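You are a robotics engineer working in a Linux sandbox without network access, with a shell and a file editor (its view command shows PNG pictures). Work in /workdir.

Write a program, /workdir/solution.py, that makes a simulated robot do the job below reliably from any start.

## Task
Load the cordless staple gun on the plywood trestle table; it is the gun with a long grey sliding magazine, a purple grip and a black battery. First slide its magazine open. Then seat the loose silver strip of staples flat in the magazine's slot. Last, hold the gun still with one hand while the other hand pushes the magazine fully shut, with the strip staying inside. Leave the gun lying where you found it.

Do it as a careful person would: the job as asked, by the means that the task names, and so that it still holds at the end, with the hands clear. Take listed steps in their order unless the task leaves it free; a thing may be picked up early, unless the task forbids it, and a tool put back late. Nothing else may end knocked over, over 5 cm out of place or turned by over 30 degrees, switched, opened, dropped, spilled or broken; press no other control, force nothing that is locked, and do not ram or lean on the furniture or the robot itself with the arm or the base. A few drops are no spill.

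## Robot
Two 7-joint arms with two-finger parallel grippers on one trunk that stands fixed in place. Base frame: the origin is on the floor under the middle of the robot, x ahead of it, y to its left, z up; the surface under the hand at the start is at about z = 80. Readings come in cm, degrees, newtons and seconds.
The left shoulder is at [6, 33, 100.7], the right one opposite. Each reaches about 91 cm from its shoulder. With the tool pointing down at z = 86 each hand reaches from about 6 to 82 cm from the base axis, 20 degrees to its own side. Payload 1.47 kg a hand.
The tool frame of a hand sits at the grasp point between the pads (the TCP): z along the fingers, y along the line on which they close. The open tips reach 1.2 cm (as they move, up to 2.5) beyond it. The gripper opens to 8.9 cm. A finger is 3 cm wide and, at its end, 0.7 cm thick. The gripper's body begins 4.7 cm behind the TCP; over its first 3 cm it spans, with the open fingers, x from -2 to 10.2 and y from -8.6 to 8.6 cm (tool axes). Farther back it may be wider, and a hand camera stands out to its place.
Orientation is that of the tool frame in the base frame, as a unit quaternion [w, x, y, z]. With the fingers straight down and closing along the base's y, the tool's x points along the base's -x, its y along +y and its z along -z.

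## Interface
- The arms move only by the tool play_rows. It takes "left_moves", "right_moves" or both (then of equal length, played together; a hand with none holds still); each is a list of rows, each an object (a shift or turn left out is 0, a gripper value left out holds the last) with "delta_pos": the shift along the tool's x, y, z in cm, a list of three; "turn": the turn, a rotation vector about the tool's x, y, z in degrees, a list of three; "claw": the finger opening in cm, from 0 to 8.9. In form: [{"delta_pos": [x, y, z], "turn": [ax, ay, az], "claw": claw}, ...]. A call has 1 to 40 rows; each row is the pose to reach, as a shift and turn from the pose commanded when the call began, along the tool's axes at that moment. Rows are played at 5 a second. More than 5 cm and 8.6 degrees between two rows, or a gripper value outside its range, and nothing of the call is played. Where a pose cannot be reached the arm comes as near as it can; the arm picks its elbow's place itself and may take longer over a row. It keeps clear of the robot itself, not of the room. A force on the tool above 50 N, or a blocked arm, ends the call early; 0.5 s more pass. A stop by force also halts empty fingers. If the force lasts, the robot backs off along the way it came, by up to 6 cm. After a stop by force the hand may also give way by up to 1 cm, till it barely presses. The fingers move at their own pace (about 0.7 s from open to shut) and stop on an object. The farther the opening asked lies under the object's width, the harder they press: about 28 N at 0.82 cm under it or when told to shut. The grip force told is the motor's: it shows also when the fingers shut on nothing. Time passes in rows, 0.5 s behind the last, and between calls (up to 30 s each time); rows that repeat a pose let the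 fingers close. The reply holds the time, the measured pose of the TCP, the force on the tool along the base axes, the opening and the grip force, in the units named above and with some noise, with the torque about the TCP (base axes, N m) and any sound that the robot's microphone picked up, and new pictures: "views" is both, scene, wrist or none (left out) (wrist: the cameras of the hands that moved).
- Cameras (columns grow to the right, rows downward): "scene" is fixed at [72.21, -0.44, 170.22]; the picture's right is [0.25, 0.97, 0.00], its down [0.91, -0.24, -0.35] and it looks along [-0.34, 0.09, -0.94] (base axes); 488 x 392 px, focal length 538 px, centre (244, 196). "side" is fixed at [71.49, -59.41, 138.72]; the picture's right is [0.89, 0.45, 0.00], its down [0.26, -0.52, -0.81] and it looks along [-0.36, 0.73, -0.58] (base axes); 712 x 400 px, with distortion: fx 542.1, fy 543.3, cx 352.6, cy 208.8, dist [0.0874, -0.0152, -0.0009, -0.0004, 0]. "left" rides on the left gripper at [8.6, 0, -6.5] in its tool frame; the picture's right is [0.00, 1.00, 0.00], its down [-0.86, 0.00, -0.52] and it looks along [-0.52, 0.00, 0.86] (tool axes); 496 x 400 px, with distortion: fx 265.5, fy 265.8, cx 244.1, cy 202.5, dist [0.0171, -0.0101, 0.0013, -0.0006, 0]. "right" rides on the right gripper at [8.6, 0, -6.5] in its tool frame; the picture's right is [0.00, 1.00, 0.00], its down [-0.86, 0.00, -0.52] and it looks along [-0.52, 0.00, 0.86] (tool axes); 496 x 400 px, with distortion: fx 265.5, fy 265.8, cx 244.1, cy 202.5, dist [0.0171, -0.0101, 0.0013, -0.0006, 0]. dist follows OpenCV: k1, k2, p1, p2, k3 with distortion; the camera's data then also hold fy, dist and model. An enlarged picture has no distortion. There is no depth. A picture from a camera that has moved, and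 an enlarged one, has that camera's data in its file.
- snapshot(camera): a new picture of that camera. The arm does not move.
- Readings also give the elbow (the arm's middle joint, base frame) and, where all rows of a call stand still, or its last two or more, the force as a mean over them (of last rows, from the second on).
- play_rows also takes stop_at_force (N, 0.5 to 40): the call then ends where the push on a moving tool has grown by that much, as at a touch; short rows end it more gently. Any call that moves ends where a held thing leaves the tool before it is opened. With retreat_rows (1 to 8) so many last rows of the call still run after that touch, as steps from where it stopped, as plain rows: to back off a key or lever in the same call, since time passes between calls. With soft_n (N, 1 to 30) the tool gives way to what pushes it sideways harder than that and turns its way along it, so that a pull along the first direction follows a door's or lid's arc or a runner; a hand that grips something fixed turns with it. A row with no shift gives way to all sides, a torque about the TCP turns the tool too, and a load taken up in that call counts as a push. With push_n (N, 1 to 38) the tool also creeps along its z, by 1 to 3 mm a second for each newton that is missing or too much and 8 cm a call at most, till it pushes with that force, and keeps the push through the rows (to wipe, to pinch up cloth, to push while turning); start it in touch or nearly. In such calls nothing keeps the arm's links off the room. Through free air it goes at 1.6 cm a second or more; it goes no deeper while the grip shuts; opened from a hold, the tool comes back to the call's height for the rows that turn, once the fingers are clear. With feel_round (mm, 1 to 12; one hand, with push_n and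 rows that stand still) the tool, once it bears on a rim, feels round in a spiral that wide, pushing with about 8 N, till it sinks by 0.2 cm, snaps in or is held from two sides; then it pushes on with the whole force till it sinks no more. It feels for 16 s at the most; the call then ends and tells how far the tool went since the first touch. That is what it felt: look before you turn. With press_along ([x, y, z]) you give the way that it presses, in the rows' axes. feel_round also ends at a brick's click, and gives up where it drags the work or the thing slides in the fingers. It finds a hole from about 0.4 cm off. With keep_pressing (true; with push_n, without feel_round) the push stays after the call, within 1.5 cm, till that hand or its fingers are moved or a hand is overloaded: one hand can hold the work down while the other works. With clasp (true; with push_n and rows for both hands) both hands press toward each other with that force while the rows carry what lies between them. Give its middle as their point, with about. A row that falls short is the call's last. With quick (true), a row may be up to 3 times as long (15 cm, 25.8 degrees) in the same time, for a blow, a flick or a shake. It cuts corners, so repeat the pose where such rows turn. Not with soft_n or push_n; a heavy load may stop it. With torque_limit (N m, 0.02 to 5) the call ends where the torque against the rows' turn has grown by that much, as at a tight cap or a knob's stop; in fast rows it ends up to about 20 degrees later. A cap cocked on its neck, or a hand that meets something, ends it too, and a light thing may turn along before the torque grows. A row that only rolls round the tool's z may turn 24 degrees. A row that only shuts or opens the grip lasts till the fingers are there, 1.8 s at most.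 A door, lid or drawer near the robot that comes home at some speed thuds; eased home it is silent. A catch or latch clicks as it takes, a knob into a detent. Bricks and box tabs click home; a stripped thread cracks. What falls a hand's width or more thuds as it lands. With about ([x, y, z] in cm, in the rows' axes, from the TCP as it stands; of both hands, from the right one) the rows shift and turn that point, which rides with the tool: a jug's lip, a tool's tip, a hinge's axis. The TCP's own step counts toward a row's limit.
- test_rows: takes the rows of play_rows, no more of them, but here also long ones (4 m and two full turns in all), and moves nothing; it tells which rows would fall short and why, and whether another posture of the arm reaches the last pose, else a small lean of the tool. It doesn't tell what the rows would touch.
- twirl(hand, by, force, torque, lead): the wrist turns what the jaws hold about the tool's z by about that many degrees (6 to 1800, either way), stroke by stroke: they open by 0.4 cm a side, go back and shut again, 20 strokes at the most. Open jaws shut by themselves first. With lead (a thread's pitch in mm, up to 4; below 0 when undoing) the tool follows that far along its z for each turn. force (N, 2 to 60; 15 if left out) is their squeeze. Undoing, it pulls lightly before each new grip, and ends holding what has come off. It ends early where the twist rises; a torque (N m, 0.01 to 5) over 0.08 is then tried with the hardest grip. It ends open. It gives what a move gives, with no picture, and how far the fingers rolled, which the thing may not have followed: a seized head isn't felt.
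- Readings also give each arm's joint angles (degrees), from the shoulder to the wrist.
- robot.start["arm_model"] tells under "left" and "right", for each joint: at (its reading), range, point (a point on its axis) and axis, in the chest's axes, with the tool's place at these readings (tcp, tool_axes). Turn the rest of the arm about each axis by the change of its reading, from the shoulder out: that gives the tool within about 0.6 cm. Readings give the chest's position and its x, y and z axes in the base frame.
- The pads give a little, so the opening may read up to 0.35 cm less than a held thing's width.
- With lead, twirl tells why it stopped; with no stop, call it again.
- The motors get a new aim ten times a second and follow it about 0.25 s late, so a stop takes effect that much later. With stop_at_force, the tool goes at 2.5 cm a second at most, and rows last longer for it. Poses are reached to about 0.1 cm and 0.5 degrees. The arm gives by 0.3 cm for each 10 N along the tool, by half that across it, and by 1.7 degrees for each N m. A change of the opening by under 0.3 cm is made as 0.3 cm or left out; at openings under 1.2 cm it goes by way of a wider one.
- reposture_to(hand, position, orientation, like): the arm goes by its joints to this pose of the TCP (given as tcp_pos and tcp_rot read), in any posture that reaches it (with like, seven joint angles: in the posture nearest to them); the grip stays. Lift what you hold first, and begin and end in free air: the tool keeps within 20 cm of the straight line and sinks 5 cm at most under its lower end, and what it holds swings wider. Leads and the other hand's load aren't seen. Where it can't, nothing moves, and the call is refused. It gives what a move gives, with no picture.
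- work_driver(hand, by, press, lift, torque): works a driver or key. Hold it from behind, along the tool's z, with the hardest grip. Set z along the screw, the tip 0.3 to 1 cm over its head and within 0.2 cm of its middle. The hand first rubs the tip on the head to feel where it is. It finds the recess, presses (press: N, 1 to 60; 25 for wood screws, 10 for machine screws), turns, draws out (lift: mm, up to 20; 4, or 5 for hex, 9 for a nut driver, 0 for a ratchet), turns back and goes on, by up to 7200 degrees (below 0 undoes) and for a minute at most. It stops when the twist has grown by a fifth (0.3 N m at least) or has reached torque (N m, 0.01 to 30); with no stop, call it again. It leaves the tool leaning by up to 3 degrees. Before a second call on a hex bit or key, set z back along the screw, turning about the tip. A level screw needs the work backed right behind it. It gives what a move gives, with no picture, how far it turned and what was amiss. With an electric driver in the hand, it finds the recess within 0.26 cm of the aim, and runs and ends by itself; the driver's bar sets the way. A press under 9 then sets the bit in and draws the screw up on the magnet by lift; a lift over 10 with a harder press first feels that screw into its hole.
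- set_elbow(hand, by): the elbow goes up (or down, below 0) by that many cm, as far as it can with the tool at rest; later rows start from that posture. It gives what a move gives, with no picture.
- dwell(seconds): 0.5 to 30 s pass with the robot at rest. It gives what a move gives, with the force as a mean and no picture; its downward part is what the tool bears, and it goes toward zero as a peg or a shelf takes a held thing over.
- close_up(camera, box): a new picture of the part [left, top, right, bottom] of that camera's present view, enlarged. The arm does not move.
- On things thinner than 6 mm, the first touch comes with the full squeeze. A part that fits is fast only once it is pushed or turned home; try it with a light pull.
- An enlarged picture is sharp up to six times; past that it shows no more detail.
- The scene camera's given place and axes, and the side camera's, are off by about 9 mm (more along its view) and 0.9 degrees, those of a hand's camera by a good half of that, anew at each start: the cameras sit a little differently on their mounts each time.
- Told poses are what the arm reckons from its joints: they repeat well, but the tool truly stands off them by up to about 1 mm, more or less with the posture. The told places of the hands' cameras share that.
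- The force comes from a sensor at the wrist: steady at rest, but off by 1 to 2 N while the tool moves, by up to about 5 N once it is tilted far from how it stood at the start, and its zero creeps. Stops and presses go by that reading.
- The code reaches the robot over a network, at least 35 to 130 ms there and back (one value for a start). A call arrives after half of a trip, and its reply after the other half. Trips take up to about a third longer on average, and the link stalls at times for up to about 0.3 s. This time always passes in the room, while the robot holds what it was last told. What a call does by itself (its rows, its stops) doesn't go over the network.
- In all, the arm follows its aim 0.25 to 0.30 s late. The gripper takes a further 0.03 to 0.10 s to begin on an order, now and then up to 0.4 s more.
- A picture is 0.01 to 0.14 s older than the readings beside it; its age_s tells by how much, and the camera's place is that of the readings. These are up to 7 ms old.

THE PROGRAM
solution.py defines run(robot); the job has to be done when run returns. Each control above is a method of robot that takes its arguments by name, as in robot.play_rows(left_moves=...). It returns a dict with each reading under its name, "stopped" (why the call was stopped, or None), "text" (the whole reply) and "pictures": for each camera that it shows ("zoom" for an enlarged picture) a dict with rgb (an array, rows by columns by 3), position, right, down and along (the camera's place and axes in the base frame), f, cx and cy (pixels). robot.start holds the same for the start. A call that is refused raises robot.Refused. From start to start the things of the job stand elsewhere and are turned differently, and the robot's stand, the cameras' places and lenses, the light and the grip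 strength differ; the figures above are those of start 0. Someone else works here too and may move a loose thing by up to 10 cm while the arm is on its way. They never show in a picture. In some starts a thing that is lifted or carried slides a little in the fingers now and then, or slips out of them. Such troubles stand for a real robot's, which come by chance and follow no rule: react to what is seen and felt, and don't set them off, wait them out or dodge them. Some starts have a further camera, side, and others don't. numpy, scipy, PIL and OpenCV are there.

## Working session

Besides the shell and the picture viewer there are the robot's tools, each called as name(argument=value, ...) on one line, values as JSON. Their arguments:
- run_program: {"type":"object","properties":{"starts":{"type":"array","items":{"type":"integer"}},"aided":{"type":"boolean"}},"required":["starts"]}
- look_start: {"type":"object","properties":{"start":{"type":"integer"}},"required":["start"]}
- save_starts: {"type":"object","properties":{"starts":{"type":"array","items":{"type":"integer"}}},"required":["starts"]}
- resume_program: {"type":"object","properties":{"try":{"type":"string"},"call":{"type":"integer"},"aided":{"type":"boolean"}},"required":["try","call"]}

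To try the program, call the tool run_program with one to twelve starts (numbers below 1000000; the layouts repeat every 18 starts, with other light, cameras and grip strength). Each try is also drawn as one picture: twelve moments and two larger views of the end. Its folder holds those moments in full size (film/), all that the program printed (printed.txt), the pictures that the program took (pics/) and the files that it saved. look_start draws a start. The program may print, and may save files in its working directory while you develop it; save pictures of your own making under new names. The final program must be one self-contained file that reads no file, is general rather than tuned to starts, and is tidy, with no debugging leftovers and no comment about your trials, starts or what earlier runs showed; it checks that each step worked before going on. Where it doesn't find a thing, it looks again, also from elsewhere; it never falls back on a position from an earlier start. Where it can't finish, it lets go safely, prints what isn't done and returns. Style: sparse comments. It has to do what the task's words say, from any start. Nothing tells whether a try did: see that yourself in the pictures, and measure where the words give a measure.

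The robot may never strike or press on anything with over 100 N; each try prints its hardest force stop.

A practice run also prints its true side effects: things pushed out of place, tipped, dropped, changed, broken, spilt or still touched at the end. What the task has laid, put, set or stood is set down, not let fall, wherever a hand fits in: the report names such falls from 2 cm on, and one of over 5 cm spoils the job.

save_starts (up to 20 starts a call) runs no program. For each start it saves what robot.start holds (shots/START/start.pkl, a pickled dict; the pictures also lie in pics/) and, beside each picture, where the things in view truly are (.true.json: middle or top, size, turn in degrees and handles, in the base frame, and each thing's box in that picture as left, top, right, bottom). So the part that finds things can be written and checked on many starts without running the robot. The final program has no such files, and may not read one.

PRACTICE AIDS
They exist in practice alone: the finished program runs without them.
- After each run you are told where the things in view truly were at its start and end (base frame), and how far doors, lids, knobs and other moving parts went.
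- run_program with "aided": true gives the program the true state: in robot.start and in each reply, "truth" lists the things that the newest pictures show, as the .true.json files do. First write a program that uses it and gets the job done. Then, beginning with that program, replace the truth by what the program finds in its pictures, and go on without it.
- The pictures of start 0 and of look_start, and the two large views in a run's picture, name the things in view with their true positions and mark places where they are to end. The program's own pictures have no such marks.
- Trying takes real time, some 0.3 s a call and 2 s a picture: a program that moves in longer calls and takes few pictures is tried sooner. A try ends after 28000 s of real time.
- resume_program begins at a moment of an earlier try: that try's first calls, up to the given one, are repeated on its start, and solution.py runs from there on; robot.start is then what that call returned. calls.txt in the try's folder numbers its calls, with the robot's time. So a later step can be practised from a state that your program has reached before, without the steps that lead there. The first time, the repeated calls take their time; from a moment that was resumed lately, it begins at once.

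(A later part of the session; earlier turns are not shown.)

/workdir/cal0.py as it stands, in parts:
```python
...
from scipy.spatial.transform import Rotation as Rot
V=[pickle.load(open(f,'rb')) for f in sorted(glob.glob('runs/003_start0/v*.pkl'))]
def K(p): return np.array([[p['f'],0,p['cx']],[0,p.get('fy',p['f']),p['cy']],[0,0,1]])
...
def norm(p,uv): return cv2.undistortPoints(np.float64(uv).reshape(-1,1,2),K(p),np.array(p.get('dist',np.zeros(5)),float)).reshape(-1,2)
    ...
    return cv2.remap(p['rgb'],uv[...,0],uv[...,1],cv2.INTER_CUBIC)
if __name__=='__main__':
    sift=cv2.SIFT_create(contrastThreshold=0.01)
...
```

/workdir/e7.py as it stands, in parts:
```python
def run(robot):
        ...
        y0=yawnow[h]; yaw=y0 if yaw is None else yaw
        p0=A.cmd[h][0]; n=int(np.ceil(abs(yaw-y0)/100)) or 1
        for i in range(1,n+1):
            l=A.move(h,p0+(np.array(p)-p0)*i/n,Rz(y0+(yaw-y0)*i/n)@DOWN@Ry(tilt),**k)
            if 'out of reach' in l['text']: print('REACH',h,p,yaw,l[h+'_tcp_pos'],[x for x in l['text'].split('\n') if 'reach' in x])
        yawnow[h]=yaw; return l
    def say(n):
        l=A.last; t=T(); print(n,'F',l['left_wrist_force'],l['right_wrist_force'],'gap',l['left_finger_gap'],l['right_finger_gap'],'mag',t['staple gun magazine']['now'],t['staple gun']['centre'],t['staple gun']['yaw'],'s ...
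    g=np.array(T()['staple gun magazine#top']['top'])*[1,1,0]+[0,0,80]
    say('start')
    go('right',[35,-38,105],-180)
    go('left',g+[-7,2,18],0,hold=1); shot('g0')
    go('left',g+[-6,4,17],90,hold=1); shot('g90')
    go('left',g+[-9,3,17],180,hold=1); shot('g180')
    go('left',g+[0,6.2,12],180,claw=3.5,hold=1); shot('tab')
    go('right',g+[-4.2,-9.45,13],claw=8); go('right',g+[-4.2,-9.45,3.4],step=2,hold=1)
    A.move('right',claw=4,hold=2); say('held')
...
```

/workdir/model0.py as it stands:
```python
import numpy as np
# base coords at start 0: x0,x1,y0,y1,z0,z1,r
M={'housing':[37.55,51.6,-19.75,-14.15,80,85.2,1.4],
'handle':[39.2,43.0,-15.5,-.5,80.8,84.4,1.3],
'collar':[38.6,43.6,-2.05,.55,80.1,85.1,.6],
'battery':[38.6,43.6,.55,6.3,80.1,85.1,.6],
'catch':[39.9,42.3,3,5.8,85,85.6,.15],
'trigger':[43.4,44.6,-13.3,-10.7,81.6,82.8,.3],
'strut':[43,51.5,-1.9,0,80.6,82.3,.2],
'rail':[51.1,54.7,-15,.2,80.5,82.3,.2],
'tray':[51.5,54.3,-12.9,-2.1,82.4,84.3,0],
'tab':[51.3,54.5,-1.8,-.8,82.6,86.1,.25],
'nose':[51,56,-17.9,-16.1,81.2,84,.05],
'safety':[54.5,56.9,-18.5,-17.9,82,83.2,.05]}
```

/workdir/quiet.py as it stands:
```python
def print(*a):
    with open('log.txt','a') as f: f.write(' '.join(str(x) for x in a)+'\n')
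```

View /workdir/pics/m.png

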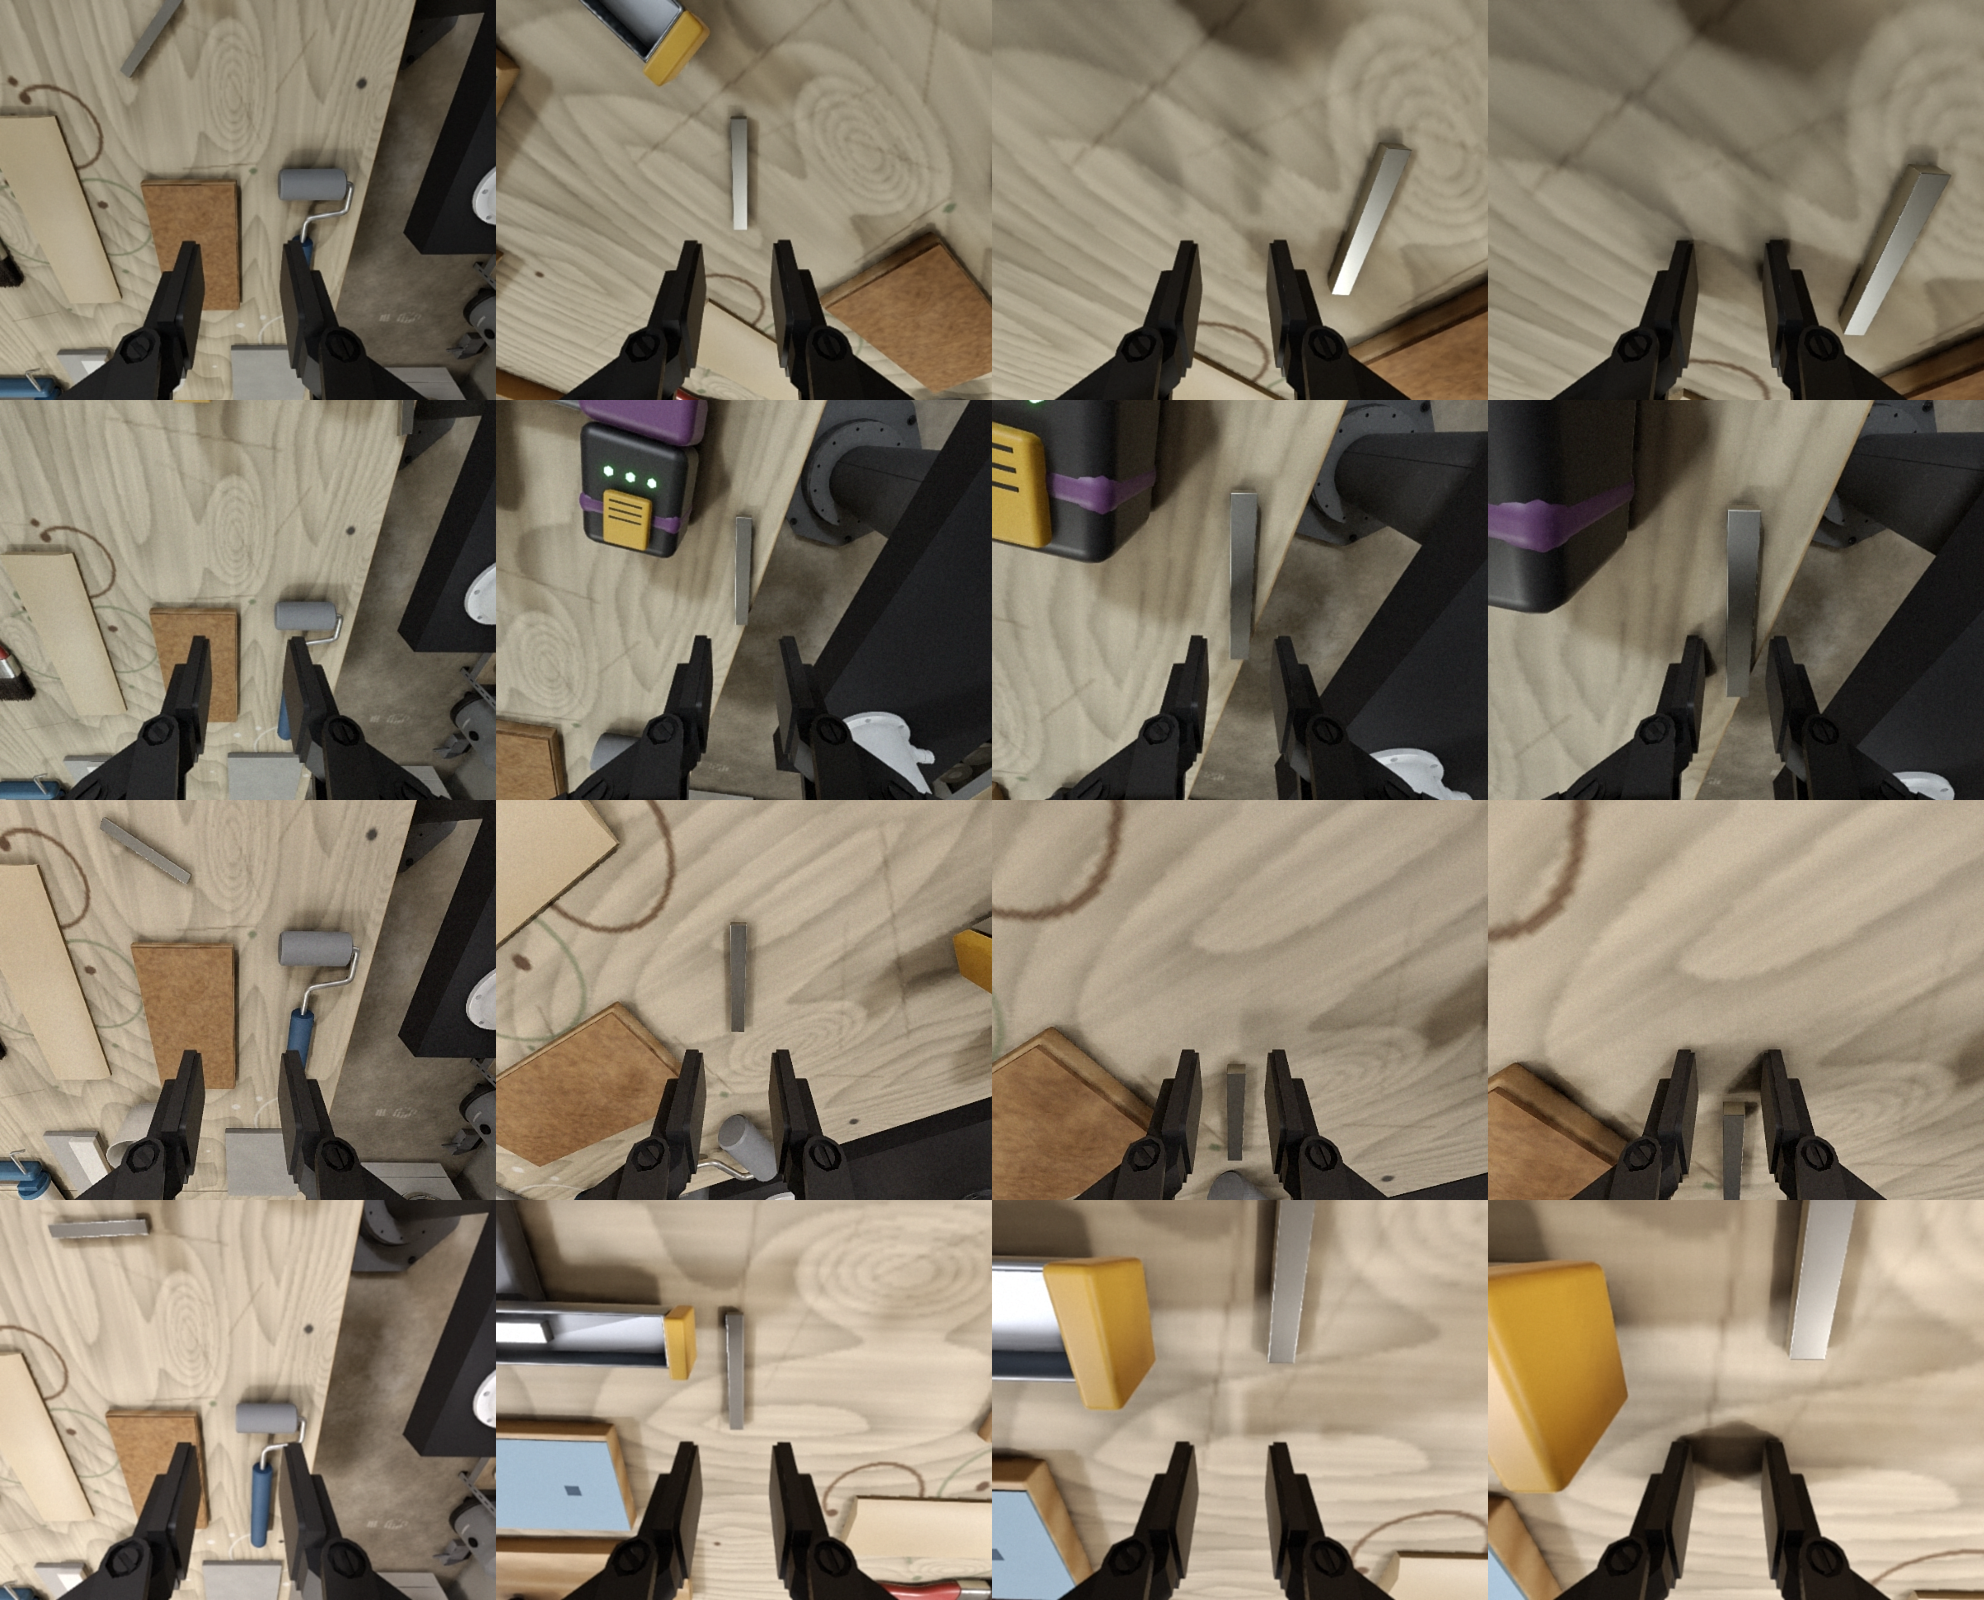

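```bash
mkdir -p /workdir/src; cd /workdir; cat > src/a_geom.py <<'E'
"""Load the staple gun: open its magazine, seat the strip, hold the gun and shut it.

Lengths are in cm and angles in degrees. The gun's frame lies on the table under the middle
of the shut slot; the magazine opens along its y, and the grip is on its -x side.
"""
from collections import namedtuple

import cv2
import numpy as np
from scipy.optimize import least_squares
from scipy.spatial.transform import Rotation

UP = np.array([0.0, 0.0, 1.0])
DOWN = np.diag([-1.0, 1.0, -1.0])
TABLE_GUESS = 80.0


def rot(axis, angle):
    return Rotation.from_euler(axis, angle, degrees=True).as_matrix()


def heading(yaw):
    return np.array([np.cos(np.radians(yaw)), np.sin(np.radians(yaw)), 0.0])


def wrap(angle, period=360.0):
    return (angle + period / 2) % period - period / 2


def unit(v):
    return v / np.maximum(np.linalg.norm(v, axis=-1, keepdims=True), 1e-9)


def grid(*axes):
    return np.stack(np.meshgrid(*axes, indexing="ij"), -1).reshape(-1, len(axes))


class Pose(namedtuple("Pose", "p R")):
    def out(self, local):
        return self.p + np.asarray(local, float) @ self.R.T

    def into(self, world):
        return (np.asarray(world, float) - self.p) @ self.R

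    def shifted(self, by):
        return Pose(self.p + by, self.R)


class Box:
    """A box with rounded edges, given in the frame of the thing that it is part of."""

    def __init__(self, x, y, z, radius=0.0, colour=None):
        self.low, self.high = np.array([x, y, z], float).T
        self.radius, self.colour = radius, colour

    @property
    def middle(self):
        return (self.low + self.high) / 2

    def shifted(self, by):
        return Box(*np.array([self.low + by, self.high + by]).T, self.radius, self.colour)

    def distance(self, points):
        beyond = np.abs(points - self.middle) - (self.high - self.low) / 2 + self.radius
        return np.linalg.norm(np.maximum(beyond, 0), axis=-1) + np.minimum(beyond.max(-1), 0) - self.radius

    def hides(self, points, eye, margin=0.0):
        way = eye - points
        way = np.where(np.abs(way) < 1e-9, 1e-9, way)
        a, b = (self.low - margin - points) / way, (self.high + margin - points) / way
        return np.maximum(np.minimum(a, b).max(-1), 0) < np.minimum(np.maximum(a, b).min(-1), 1)

    def outline(self, eye, spacing):
        """Points on the silhouette seen from eye, with outward normals and edge directions."""
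        half, axes = (self.high - self.low) / 2 - self.radius, np.eye(3)
        found = [np.empty((0, 3, 3))]
        for k in range(3):
            i, j = (k + 1) % 3, (k + 2) % 3
            count = max(2, int(2 * half[k] / spacing))
            along = ((np.arange(count) + 0.5) / count * 2 - 1) * half[k]
            for si, sj in grid([-1, 1], [-1, 1]):
                edge = self.middle + si * half[i] * axes[i] + sj * half[j] * axes[j]
                a, b = si * (eye - edge)[i], sj * (eye - edge)[j]
                spread = np.arccos(min(1.0, self.radius / max(np.hypot(a, b), 1e-6)))
                for angle in np.arctan2(b, a) + np.array([-spread, spread]):
                    if np.cos(angle) >= 0 and np.sin(angle) >= 0:
                        normal = si * np.cos(angle) * axes[i] + sj * np.sin(angle) * axes[j]
                        points = edge + self.radius * normal + along[:, None] * axes[k]
                        found.append(np.stack(np.broadcast_arrays(points, normal, axes[k]), 1))
        return np.concatenate(found).transpose(1, 0, 2)


def tip_reach(gap):
    """How far the fingertips stand beyond the TCP."""
    return float(np.interp(gap, [2.5, 4.0, 6.0, 8.9], [2.5, 2.4, 2.1, 1.2]))


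def finger_boxes(gap):
    tip, boxes = tip_reach(gap), []
    for side in (-1, 1):
        for width, thick, start, end in ((1.5, 0.7, 0.0, 1.9), (1.5, 1.4, 1.7, 4.2), (2.0, 3.2, 3.4, 8.0)):
            span = sorted([side * gap / 2, side * (gap / 2 + thick)])
            boxes.append(Box((-width, width), span, (tip - end, tip - start)))
    return boxes


class View:
    """A picture with its camera. The mount is the error of the camera's stated place and axes."""

    def __init__(self, picture, mount=None, tool=None, gap=None):
        self.rgb = np.asarray(picture["rgb"], np.float32)
        self.stated = Pose(np.array(picture["position"], float),
                           np.array([picture[k] for k in ("right", "down", "along")], float).T)
        self.focal = np.array([picture["f"], picture.get("fy") or picture["f"]])
        self.centre = np.array([picture["cx"], picture["cy"]])
        self.dist = np.zeros(5) if picture.get("dist") is None else np.array(picture["dist"], float)
        self.mount = np.zeros(6) if mount is None else mount
        self.tool, self.gap = tool, gap
        self.size = np.array(self.rgb.shape[1::-1])
        self.layers = colour_layers(self.rgb)

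    def camera(self, mount=None):
        mount = self.mount if mount is None else mount
        turn = Rotation.from_rotvec(mount[3:], degrees=True).as_matrix()
        return Pose(self.stated.out(mount[:3]), self.stated.R @ turn)

    def project(self, points, mount=None):
        local = self.camera(mount).into(points)
        depth = np.maximum(local[..., 2], 0.1)
        x, y = np.clip(local[..., 0] / depth, -1.6, 1.6), np.clip(local[..., 1] / depth, -1.6, 1.6)
        k1, k2, p1, p2, k3 = self.dist
        r2 = x * x + y * y
        scale = 1 + r2 * (k1 + r2 * (k2 + r2 * k3))
        bent = np.stack([x * scale + 2 * p1 * x * y + p2 * (r2 + 2 * x * x),
                         y * scale + 2 * p2 * x * y + p1 * (r2 + 2 * y * y)], -1)
        return bent * self.focal + self.centre

    def on_plane(self, pixel, z):
        matrix = np.array([[self.focal[0], 0, self.centre[0]], [0, self.focal[1], self.centre[1]], [0, 0, 1]])
        ideal = cv2.undistortPoints(np.array([[pixel]], float), matrix, self.dist).ravel()
        camera = self.camera()
        ray = camera.R @ np.append(ideal, 1)
        return camera.p + ray * (z - camera.p[2]) / min(ray[2], -0.05)

    def shows(self, points):
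        """Which points lie in the picture and are not behind the fingers."""
        pixels = self.project(points)
        seen = np.all((pixels > 2) & (pixels < self.size - 3), -1)
        if self.tool is not None:
            local, eye = self.tool.into(points), self.tool.into(self.camera().p)
            for box in finger_boxes(self.gap):
                seen &= ~box.hides(local, eye, 0.15)
        return seen

    def sample(self, layer, pixels):
        image = self.rgb if layer == "rgb" else self.layers[layer]
        flat = np.float32(pixels).reshape(-1, 2)
        padded = np.resize(flat, (len(flat) // 1024 + 1, 1024, 2)) if len(flat) else np.zeros((1, 1, 2), np.float32)
        values = cv2.remap(image, padded, None, cv2.INTER_LINEAR, borderMode=cv2.BORDER_REPLICATE)
        return values.reshape(-1, *image.shape[2:])[:len(flat)].reshape(pixels.shape[:-1] + image.shape[2:])


def colour_layers(rgb):
    """Colour measures that are near zero on the plywood, whatever the camera's cast."""
    coarse = cv2.blur(rgb, (5, 5))[::4, ::4].reshape(-1, 3) + 1
    r, g, b = coarse.T
    woody = (g > 0.8 * np.percentile(g, 70)) & (b < 0.93 * r) & (b > 0.6 * r) & (g > 0.8 * r)
    wood = np.median(coarse[woody], 0) if woody.sum() > 50 else np.array([190.0, 175.0, 148.0])
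    r, g, b = np.moveaxis(rgb / np.float32(wood), -1, 0)
    light = (r + g + b) / 3
    grey, purple = b - (r + g) / 2, (r + b) / 2 - g
    return {"light": light, "grey": grey, "yellow": -grey, "purple": purple,
            "is_yellow": np.float32((b < 0.62 * g) & (r < 1.36 * g) & (g > 0.3)),
            "is_purple": np.float32((r > 1.22 * g + 0.02) & (b > 1.5 * g + 0.04)),
            "is_grey": np.float32(b > 1.12 * r), "is_black": np.float32(light < 0.5)}


Edges = namedtuple("Edges", "points normals pixels tried")


def find_edges(view, layer, world, normals, tangents, reach, least):
    """Along each normal, the place where the layer falls most steeply (for rgb: changes most)."""
    pixels = view.project(world)
    along = unit(view.project(world + 0.05 * tangents) - pixels)
    across = along[:, ::-1] * [1, -1]
    across *= np.sign(np.sum(across * (view.project(world + 0.05 * normals) - pixels), -1))[:, None]
    steps = np.arange(-reach - 1.5, reach + 1.51, 0.5)
    line = pixels[:, None] + steps[:, None] * across[:, None]
    profile = np.mean([view.sample(layer, line + s * along[:, None]) for s in (-2, -1, 0, 1, 2)], 0)
    fall = profile[:, :-4] - profile[:, 4:]
    if layer == "rgb":
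        fall = np.linalg.norm(fall, axis=-1) / 300
    steps = steps[2:-2]
    peaks = (fall[:, 1:-1] >= fall[:, :-2]) & (fall[:, 1:-1] >= fall[:, 2:])
    merit = peaks * fall[:, 1:-1] * np.exp(-(steps[1:-1] / reach) ** 2)
    rows, best = np.arange(len(world)), merit.argmax(1) + 1
    before, top, after = (fall[rows, best + k] for k in (-1, 0, 1))
    offset = steps[best] + 0.25 * np.clip((after - before) / np.maximum(2 * top - before - after, 1e-6), -1, 1)
    return across, pixels + offset[:, None] * across, (top > least) & (merit.max(1) > 0)
E
cat > fitmodel.py <<'E'
exec(open('src/a_geom.py').read())
import pickle,glob,json,sys,os
from model0 import M
O=np.array([52.9,-7.5,80])
COL={'housing':'grey','handle':'grey','collar':'purple','battery':'grey','catch':'yellow','trigger':'yellow','strut':'grey','rail':'grey','tab':'yellow','tray':'grey','nose':'grey','safety':'grey'}
M['nose']=[51,56.85,-17.7,-16.3,81.5,83.7,.05];M['safety']=[54.6,58,-18.5,-17.9,82,83.2,.05];M['strut']=[43,51.5,-1.6,.4,80.8,82.3,.2];M['rail'][3]=.4
P={k:np.array(v,float)-np.r_[np.repeat(O,2),0] for k,v in M.items()}
if os.path.exists('model.json'): P={k:np.array(v) for k,v in json.load(open('model.json')).items()}
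def boxes(P): return {k:Box(v[0:2],v[2:4],v[4:6],v[6],COL[k]) for k,v in P.items()}
runs=[]
V=[pickle.load(open(f,'rb')) for f in sorted(glob.glob('runs/003_start0/v*.pkl'))]
m=np.load('x0.npy');m[3:]=np.degrees(m[3:])
runs.append((m,[View(p,m,Pose(*p['tool']),8.88) for p in V],Pose(O,np.eye(3))))
for f in sorted(glob.glob('runs/0[01][09]_start*/data.pkl')):
    D=pickle.load(open(f,'rb'));m=np.zeros(6)
    t=D[0]['truth']['staple gun magazine#top']['top']
    runs.append((m,[View(p,m,Pose(*p['tool']),p['gap']) for p in D if p['name'] in('g0','g90','g180','tab')],Pose(np.array([t[0],t[1],80.]),np.eye(3))))
def measure(v,g,B,reach,names):
    eye=g.into(v.camera().p);out=[]
    for k in names:
        b=B[k]; pts,n,t=b.outline(eye,.5)
        ok=v.shows(g.out(pts))
        for k2,o in B.items():
            if k2!=k:
                s=np.linspace(0,9,46)[:,None,None]; d=unit(eye-pts)
                ok&=o.distance(pts+s*d).min(0)>.1
                if b.colour=='grey' : ok&=o.distance(pts-s*d).min(0)>.2
        if b.colour=='grey': ok&=pts[:,2]>.3
        if not ok.any(): continue
        pts,n,t=pts[ok],n[ok],t[ok]
        a,q,good=find_edges(v,b.colour,g.out(pts),n@g.R.T,t@g.R.T,reach,.05)
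        out.append((k,pts[good],n[good],a[good],q[good]))
    return out
def mounts(reach,names):
    B=boxes(P)
    for m,vs,g in runs:
        E=[(v,measure(v,g,B,reach,names)) for v in vs]
        E=[(v,[np.concatenate([e[i] for e in es]) for i in (1,3,4)]) for v,es in E if es]
        f=lambda x:np.concatenate([np.sum((v.project(g.out(e[0]),x)-e[2])*e[1],1) for v,e in E]+[x/.4*.5])
        r=least_squares(f,m,loss='cauchy',f_scale=max(.5,reach/5));m[:]=r.x
    return np.median(abs(r.fun))
if __name__=='__main__':
  for reach in (14,8,4): print(mounts(reach,['collar','catch','trigger','tab']))
  for it,reach in enumerate((6,5,4,3,3,3,3)):
    B=boxes(P); R={k:[] for k in P}
    for m,vs,g in runs:
        for v in vs:
            for k,pts,n,a,q in measure(v,g,B,reach,list(P)):
                p0=v.project(g.out(pts)); sc=np.sum((v.project(g.out(pts+.01*n))-p0)*a,1)/.01
                e=np.sum((q-p0)*a,1)/sc
                J=np.c_[np.stack([np.minimum(n,0),np.maximum(n,0)],-1).reshape(-1,6),1-abs(n).sum(1)]
                R[k].append(np.c_[J,e])
    for k in P:
        A=np.concatenate(R[k])
        r=least_squares(lambda x:np.r_[A[:,:7]@x-A[:,7],x*.3],np.zeros(7),loss='cauchy',f_scale=.05)
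        P[k]=P[k]+r.x; P[k][6]=np.clip(P[k][6],0,min(P[k][1::2][:3]-P[k][0:6:2])/2-.01)
        if it==6: print(k,np.round(P[k],2).tolist(),len(A),round(np.median(abs(r.fun)),3))
    mounts(3,['collar','catch','trigger','tab','housing','handle','strut','rail','battery'])
  print(np.round([r[0] for r in runs],2))
  json.dump({k:v.tolist() for k,v in P.items()},open('model.json','w'))
E
rm -f model.json; time python3 fitmodel.py
```

```text
0.845495659489978
0.5242651269640642
0.44561161381360914
housing [-15.39, -0.89, -12.39, -6.74, -0.0, 5.29, 1.88] 1282 0.02
handle [-13.9, -9.93, -8.0, 7.0, -1.49, 4.03, 1.97] 435 0.056
collar [-14.32, -9.34, 5.51, 8.04, 0.19, 5.19, 0.67] 655 0.034
battery [-14.15, -9.77, 7.13, 13.45, 3.85, 4.84, 0.0] 307 0.067
catch [-12.94, -10.73, 10.68, 13.29, 4.98, 5.7, 0.23] 763 0.034
trigger [-9.46, -8.36, -5.79, -3.26, 1.62, 3.08, 0.23] 839 0.039
strut [-9.9, -1.76, 6.01, 8.03, -0.05, 2.54, 1.0] 1212 0.044
rail [-1.51, 1.76, -7.48, 7.93, 1.78, 2.25, 0.22] 694 0.038
tray [-1.41, 1.52, -5.52, 5.65, 2.4, 4.56, 0.21] 565 0.028
tab [-1.58, 1.62, 5.7, 6.72, 2.44, 5.74, 0.27] 984 0.032
nose [-1.9, 3.83, -10.28, -8.4, 3.15, 3.61, 0.22] 463 0.033
safety [1.76, 5.06, -11.04, -10.47, 2.0, 3.51, 0.28] 106 0.033
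[[ 0.19  0.3   0.13  0.38  0.11  0.21]
 [-0.48  0.07  0.1  -0.77  0.05  0.41]
 [-0.05 -0.12 -0.37  0.12 -0.2   0.03]
 [ 0.19 -0.66 -0.74 -0.83  0.01 -0.24]
 [-0.4   0.06 -0.68  0.21  0.16 -0.53]
 [ 0.25  0.07  0.37  0.07 -0.26 -0.15]
 [-0.2   0.03 -0.95  0.07  0.53 -0.14]
 [ 0.55  0.16 -0.3   0.4  -1.02  0.2 ]
 [-0.26  0.15 -1.02 -0.23  0.54 -0.57]
 [-0.15 -0.02 -0.68  0.12  0.36  0.01]
 [ 0.01  0.37 -0.85  0.24 -0.21  0.25]
 [-0.15  0.74 -0.78  0.16 -0.11  0.01]]
real	0m39.582s
user	0m40.166s
sys	0m0.546s
```

```bash
cd /workdir; ls -la; ls src runs; cat src/a_geom.py
```

```text
total 120
drwxr-xr-x  7 agent agent 4096 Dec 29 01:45 .
drwxr-xr-x 22 root  root  4096 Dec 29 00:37 ..
-rw-r--r--  1 agent agent 6484 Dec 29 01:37 aided_v1.py
-rw-r--r--  1 agent agent 2274 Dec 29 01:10 base.py
-rw-r--r--  1 agent agent 2710 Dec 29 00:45 cal0.py
-rw-r--r--  1 agent agent  655 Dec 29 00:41 e1.py
-rw-r--r--  1 agent agent  675 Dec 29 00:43 e2.py
-rw-r--r--  1 agent agent 1106 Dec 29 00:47 e3.py
-rw-r--r--  1 agent agent  952 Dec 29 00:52 e4.py
-rw-r--r--  1 agent agent 1225 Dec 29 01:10 e5.py
-rw-r--r--  1 agent agent 1255 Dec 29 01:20 e6.py
-rw-r--r--  1 agent agent 4118 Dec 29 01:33 e7.py
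-rw-r--r--  1 agent agent 3444 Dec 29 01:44 fitmodel.py
-rw-r--r--  1 agent agent 1756 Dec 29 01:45 model.json
-rw-r--r--  1 agent agent  590 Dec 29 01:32 model0.py
-rw-r--r--  1 agent agent  425 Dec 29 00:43 mont.py
-rw-r--r--  1 agent agent  773 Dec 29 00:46 o1.py
-rw-r--r--  1 agent agent  779 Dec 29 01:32 o2.py
drwxr-xr-x  2 agent agent 4096 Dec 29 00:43 pics
-rw-r--r--  1 agent agent   92 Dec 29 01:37 quiet.py
drwxr-xr-x 22 agent agent 4096 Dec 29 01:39 runs
drwxr-xr-x 20 agent agent 4096 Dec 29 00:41 shots
-rw-r--r--  1 agent agent 6484 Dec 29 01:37 solution.py
drwxr-xr-x  2 agent agent 4096 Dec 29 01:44 src
drwxr-xr-x  3 agent agent 4096 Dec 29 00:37 start0
-rw-r--r--  1 agent agent  327 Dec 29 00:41 tools.py
-rw-r--r--  1 agent agent  176 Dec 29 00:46 x0.npy
runs:
002_start0
003_start0
004_start0
005_start0
006_start0
007_start0
008_start0
008_start4
008_start9
009_start5
010_start1
010_start10
010_start12
010_start13
010_start15
010_start2
010_start3
010_start6
010_start7
010_start8

src:
a_geom.py
"""Load the staple gun: open its magazine, seat the strip, hold the gun and shut it.

Lengths are in cm and angles in degrees. The gun's frame lies on the table under the middle
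of the shut slot; the magazine opens along its y, and the grip is on its -x side.
"""
from collections import namedtuple

import cv2
import numpy as np
from scipy.optimize import least_squares
from scipy.spatial.transform import Rotation

UP = np.array([0.0, 0.0, 1.0])
DOWN = np.diag([-1.0, 1.0, -1.0])
TABLE_GUESS = 80.0


def rot(axis, angle):
    return Rotation.from_euler(axis, angle, degrees=True).as_matrix()


def heading(yaw):
    return np.array([np.cos(np.radians(yaw)), np.sin(np.radians(yaw)), 0.0])


def wrap(angle, period=360.0):
    return (angle + period / 2) % period - period / 2


def unit(v):
    return v / np.maximum(np.linalg.norm(v, axis=-1, keepdims=True), 1e-9)


def grid(*axes):
    return np.stack(np.meshgrid(*axes, indexing="ij"), -1).reshape(-1, len(axes))


class Pose(namedtuple("Pose", "p R")):
    def out(self, local):
        return self.p + np.asarray(local, float) @ self.R.T

    def into(self, world):
        return (np.asarray(world, float) - self.p) @ self.R

    def shifted(self, by):
        return Pose(self.p + by, self.R)


class Box:
    """A box with rounded edges, given in the frame of the thing that it is part of."""

    def __init__(self, x, y, z, radius=0.0, colour=None):
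        self.low, self.high = np.array([x, y, z], float).T
        self.radius, self.colour = radius, colour

    @property
    def middle(self):
        return (self.low + self.high) / 2

    def shifted(self, by):
        return Box(*np.array([self.low + by, self.high + by]).T, self.radius, self.colour)

    def distance(self, points):
        beyond = np.abs(points - self.middle) - (self.high - self.low) / 2 + self.radius
        return np.linalg.norm(np.maximum(beyond, 0), axis=-1) + np.minimum(beyond.max(-1), 0) - self.radius

    def hides(self, points, eye, margin=0.0):
        way = eye - points
        way = np.where(np.abs(way) < 1e-9, 1e-9, way)
        a, b = (self.low - margin - points) / way, (self.high + margin - points) / way
        return np.maximum(np.minimum(a, b).max(-1), 0) < np.minimum(np.maximum(a, b).min(-1), 1)

    def outline(self, eye, spacing):
        """Points on the silhouette seen from eye, with outward normals and edge directions."""
        half, axes = (self.high - self.low) / 2 - self.radius, np.eye(3)
        found = [np.empty((0, 3, 3))]
        for k in range(3):
            i, j = (k + 1) % 3, (k + 2) % 3
            count = max(2, int(2 * half[k] / spacing))
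            along = ((np.arange(count) + 0.5) / count * 2 - 1) * half[k]
            for si, sj in grid([-1, 1], [-1, 1]):
                edge = self.middle + si * half[i] * axes[i] + sj * half[j] * axes[j]
                a, b = si * (eye - edge)[i], sj * (eye - edge)[j]
                spread = np.arccos(min(1.0, self.radius / max(np.hypot(a, b), 1e-6)))
                for angle in np.arctan2(b, a) + np.array([-spread, spread]):
                    if np.cos(angle) >= 0 and np.sin(angle) >= 0:
                        normal = si * np.cos(angle) * axes[i] + sj * np.sin(angle) * axes[j]
                        points = edge + self.radius * normal + along[:, None] * axes[k]
                        found.append(np.stack(np.broadcast_arrays(points, normal, axes[k]), 1))
        return np.concatenate(found).transpose(1, 0, 2)


def tip_reach(gap):
    """How far the fingertips stand beyond the TCP."""
    return float(np.interp(gap, [2.5, 4.0, 6.0, 8.9], [2.5, 2.4, 2.1, 1.2]))


def finger_boxes(gap):
    tip, boxes = tip_reach(gap), []
    for side in (-1, 1):
        for width, thick, start, end in ((1.5, 0.7, 0.0, 1.9), (1.5, 1.4, 1.7, 4.2), (2.0, 3.2, 3.4, 8.0)):
            span = sorted([side * gap / 2, side * (gap / 2 + thick)])
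            boxes.append(Box((-width, width), span, (tip - end, tip - start)))
    return boxes


class View:
    """A picture with its camera. The mount is the error of the camera's stated place and axes."""

    def __init__(self, picture, mount=None, tool=None, gap=None):
        self.rgb = np.asarray(picture["rgb"], np.float32)
        self.stated = Pose(np.array(picture["position"], float),
                           np.array([picture[k] for k in ("right", "down", "along")], float).T)
        self.focal = np.array([picture["f"], picture.get("fy") or picture["f"]])
        self.centre = np.array([picture["cx"], picture["cy"]])
        self.dist = np.zeros(5) if picture.get("dist") is None else np.array(picture["dist"], float)
        self.mount = np.zeros(6) if mount is None else mount
        self.tool, self.gap = tool, gap
        self.size = np.array(self.rgb.shape[1::-1])
        self.layers = colour_layers(self.rgb)

    def camera(self, mount=None):
        mount = self.mount if mount is None else mount
        turn = Rotation.from_rotvec(mount[3:], degrees=True).as_matrix()
        return Pose(self.stated.out(mount[:3]), self.stated.R @ turn)

    def project(self, points, mount=None):
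        local = self.camera(mount).into(points)
        depth = np.maximum(local[..., 2], 0.1)
        x, y = np.clip(local[..., 0] / depth, -1.6, 1.6), np.clip(local[..., 1] / depth, -1.6, 1.6)
        k1, k2, p1, p2, k3 = self.dist
        r2 = x * x + y * y
        scale = 1 + r2 * (k1 + r2 * (k2 + r2 * k3))
        bent = np.stack([x * scale + 2 * p1 * x * y + p2 * (r2 + 2 * x * x),
                         y * scale + 2 * p2 * x * y + p1 * (r2 + 2 * y * y)], -1)
        return bent * self.focal + self.centre

    def on_plane(self, pixel, z):
        matrix = np.array([[self.focal[0], 0, self.centre[0]], [0, self.focal[1], self.centre[1]], [0, 0, 1]])
        ideal = cv2.undistortPoints(np.array([[pixel]], float), matrix, self.dist).ravel()
        camera = self.camera()
        ray = camera.R @ np.append(ideal, 1)
        return camera.p + ray * (z - camera.p[2]) / min(ray[2], -0.05)

    def shows(self, points):
        """Which points lie in the picture and are not behind the fingers."""
        pixels = self.project(points)
        seen = np.all((pixels > 2) & (pixels < self.size - 3), -1)
        if self.tool is not None:
            local, eye = self.tool.into(points), self.tool.into(self.camera().p)
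            for box in finger_boxes(self.gap):
                seen &= ~box.hides(local, eye, 0.15)
        return seen

    def sample(self, layer, pixels):
        image = self.rgb if layer == "rgb" else self.layers[layer]
        flat = np.float32(pixels).reshape(-1, 2)
        padded = np.resize(flat, (len(flat) // 1024 + 1, 1024, 2)) if len(flat) else np.zeros((1, 1, 2), np.float32)
        values = cv2.remap(image, padded, None, cv2.INTER_LINEAR, borderMode=cv2.BORDER_REPLICATE)
        return values.reshape(-1, *image.shape[2:])[:len(flat)].reshape(pixels.shape[:-1] + image.shape[2:])


def colour_layers(rgb):
    """Colour measures that are near zero on the plywood, whatever the camera's cast."""
    coarse = cv2.blur(rgb, (5, 5))[::4, ::4].reshape(-1, 3) + 1
    r, g, b = coarse.T
    woody = (g > 0.8 * np.percentile(g, 70)) & (b < 0.93 * r) & (b > 0.6 * r) & (g > 0.8 * r)
    wood = np.median(coarse[woody], 0) if woody.sum() > 50 else np.array([190.0, 175.0, 148.0])
    r, g, b = np.moveaxis(rgb / np.float32(wood), -1, 0)
    light = (r + g + b) / 3
    grey, purple = b - (r + g) / 2, (r + b) / 2 - g
    return {"light": light, "grey": grey, "yellow": -grey, "purple": purple,
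            "is_yellow": np.float32((b < 0.62 * g) & (r < 1.36 * g) & (g > 0.3)),
            "is_purple": np.float32((r > 1.22 * g + 0.02) & (b > 1.5 * g + 0.04)),
            "is_grey": np.float32(b > 1.12 * r), "is_black": np.float32(light < 0.5)}


Edges = namedtuple("Edges", "points normals pixels tried")


def find_edges(view, layer, world, normals, tangents, reach, least):
    """Along each normal, the place where the layer falls most steeply (for rgb: changes most)."""
    pixels = view.project(world)
    along = unit(view.project(world + 0.05 * tangents) - pixels)
    across = along[:, ::-1] * [1, -1]
    across *= np.sign(np.sum(across * (view.project(world + 0.05 * normals) - pixels), -1))[:, None]
    steps = np.arange(-reach - 1.5, reach + 1.51, 0.5)
    line = pixels[:, None] + steps[:, None] * across[:, None]
    profile = np.mean([view.sample(layer, line + s * along[:, None]) for s in (-2, -1, 0, 1, 2)], 0)
    fall = profile[:, :-4] - profile[:, 4:]
    if layer == "rgb":
        fall = np.linalg.norm(fall, axis=-1) / 300
    steps = steps[2:-2]
    peaks = (fall[:, 1:-1] >= fall[:, :-2]) & (fall[:, 1:-1] >= fall[:, 2:])
    merit = peaks * fall[:, 1:-1] * np.exp(-(steps[1:-1] / reach) ** 2)
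    rows, best = np.arange(len(world)), merit.argmax(1) + 1
    before, top, after = (fall[rows, best + k] for k in (-1, 0, 1))
    offset = steps[best] + 0.25 * np.clip((after - before) / np.maximum(2 * top - before - after, 1e-6), -1, 1)
    return across, pixels + offset[:, None] * across, (top > least) & (merit.max(1) > 0)
```

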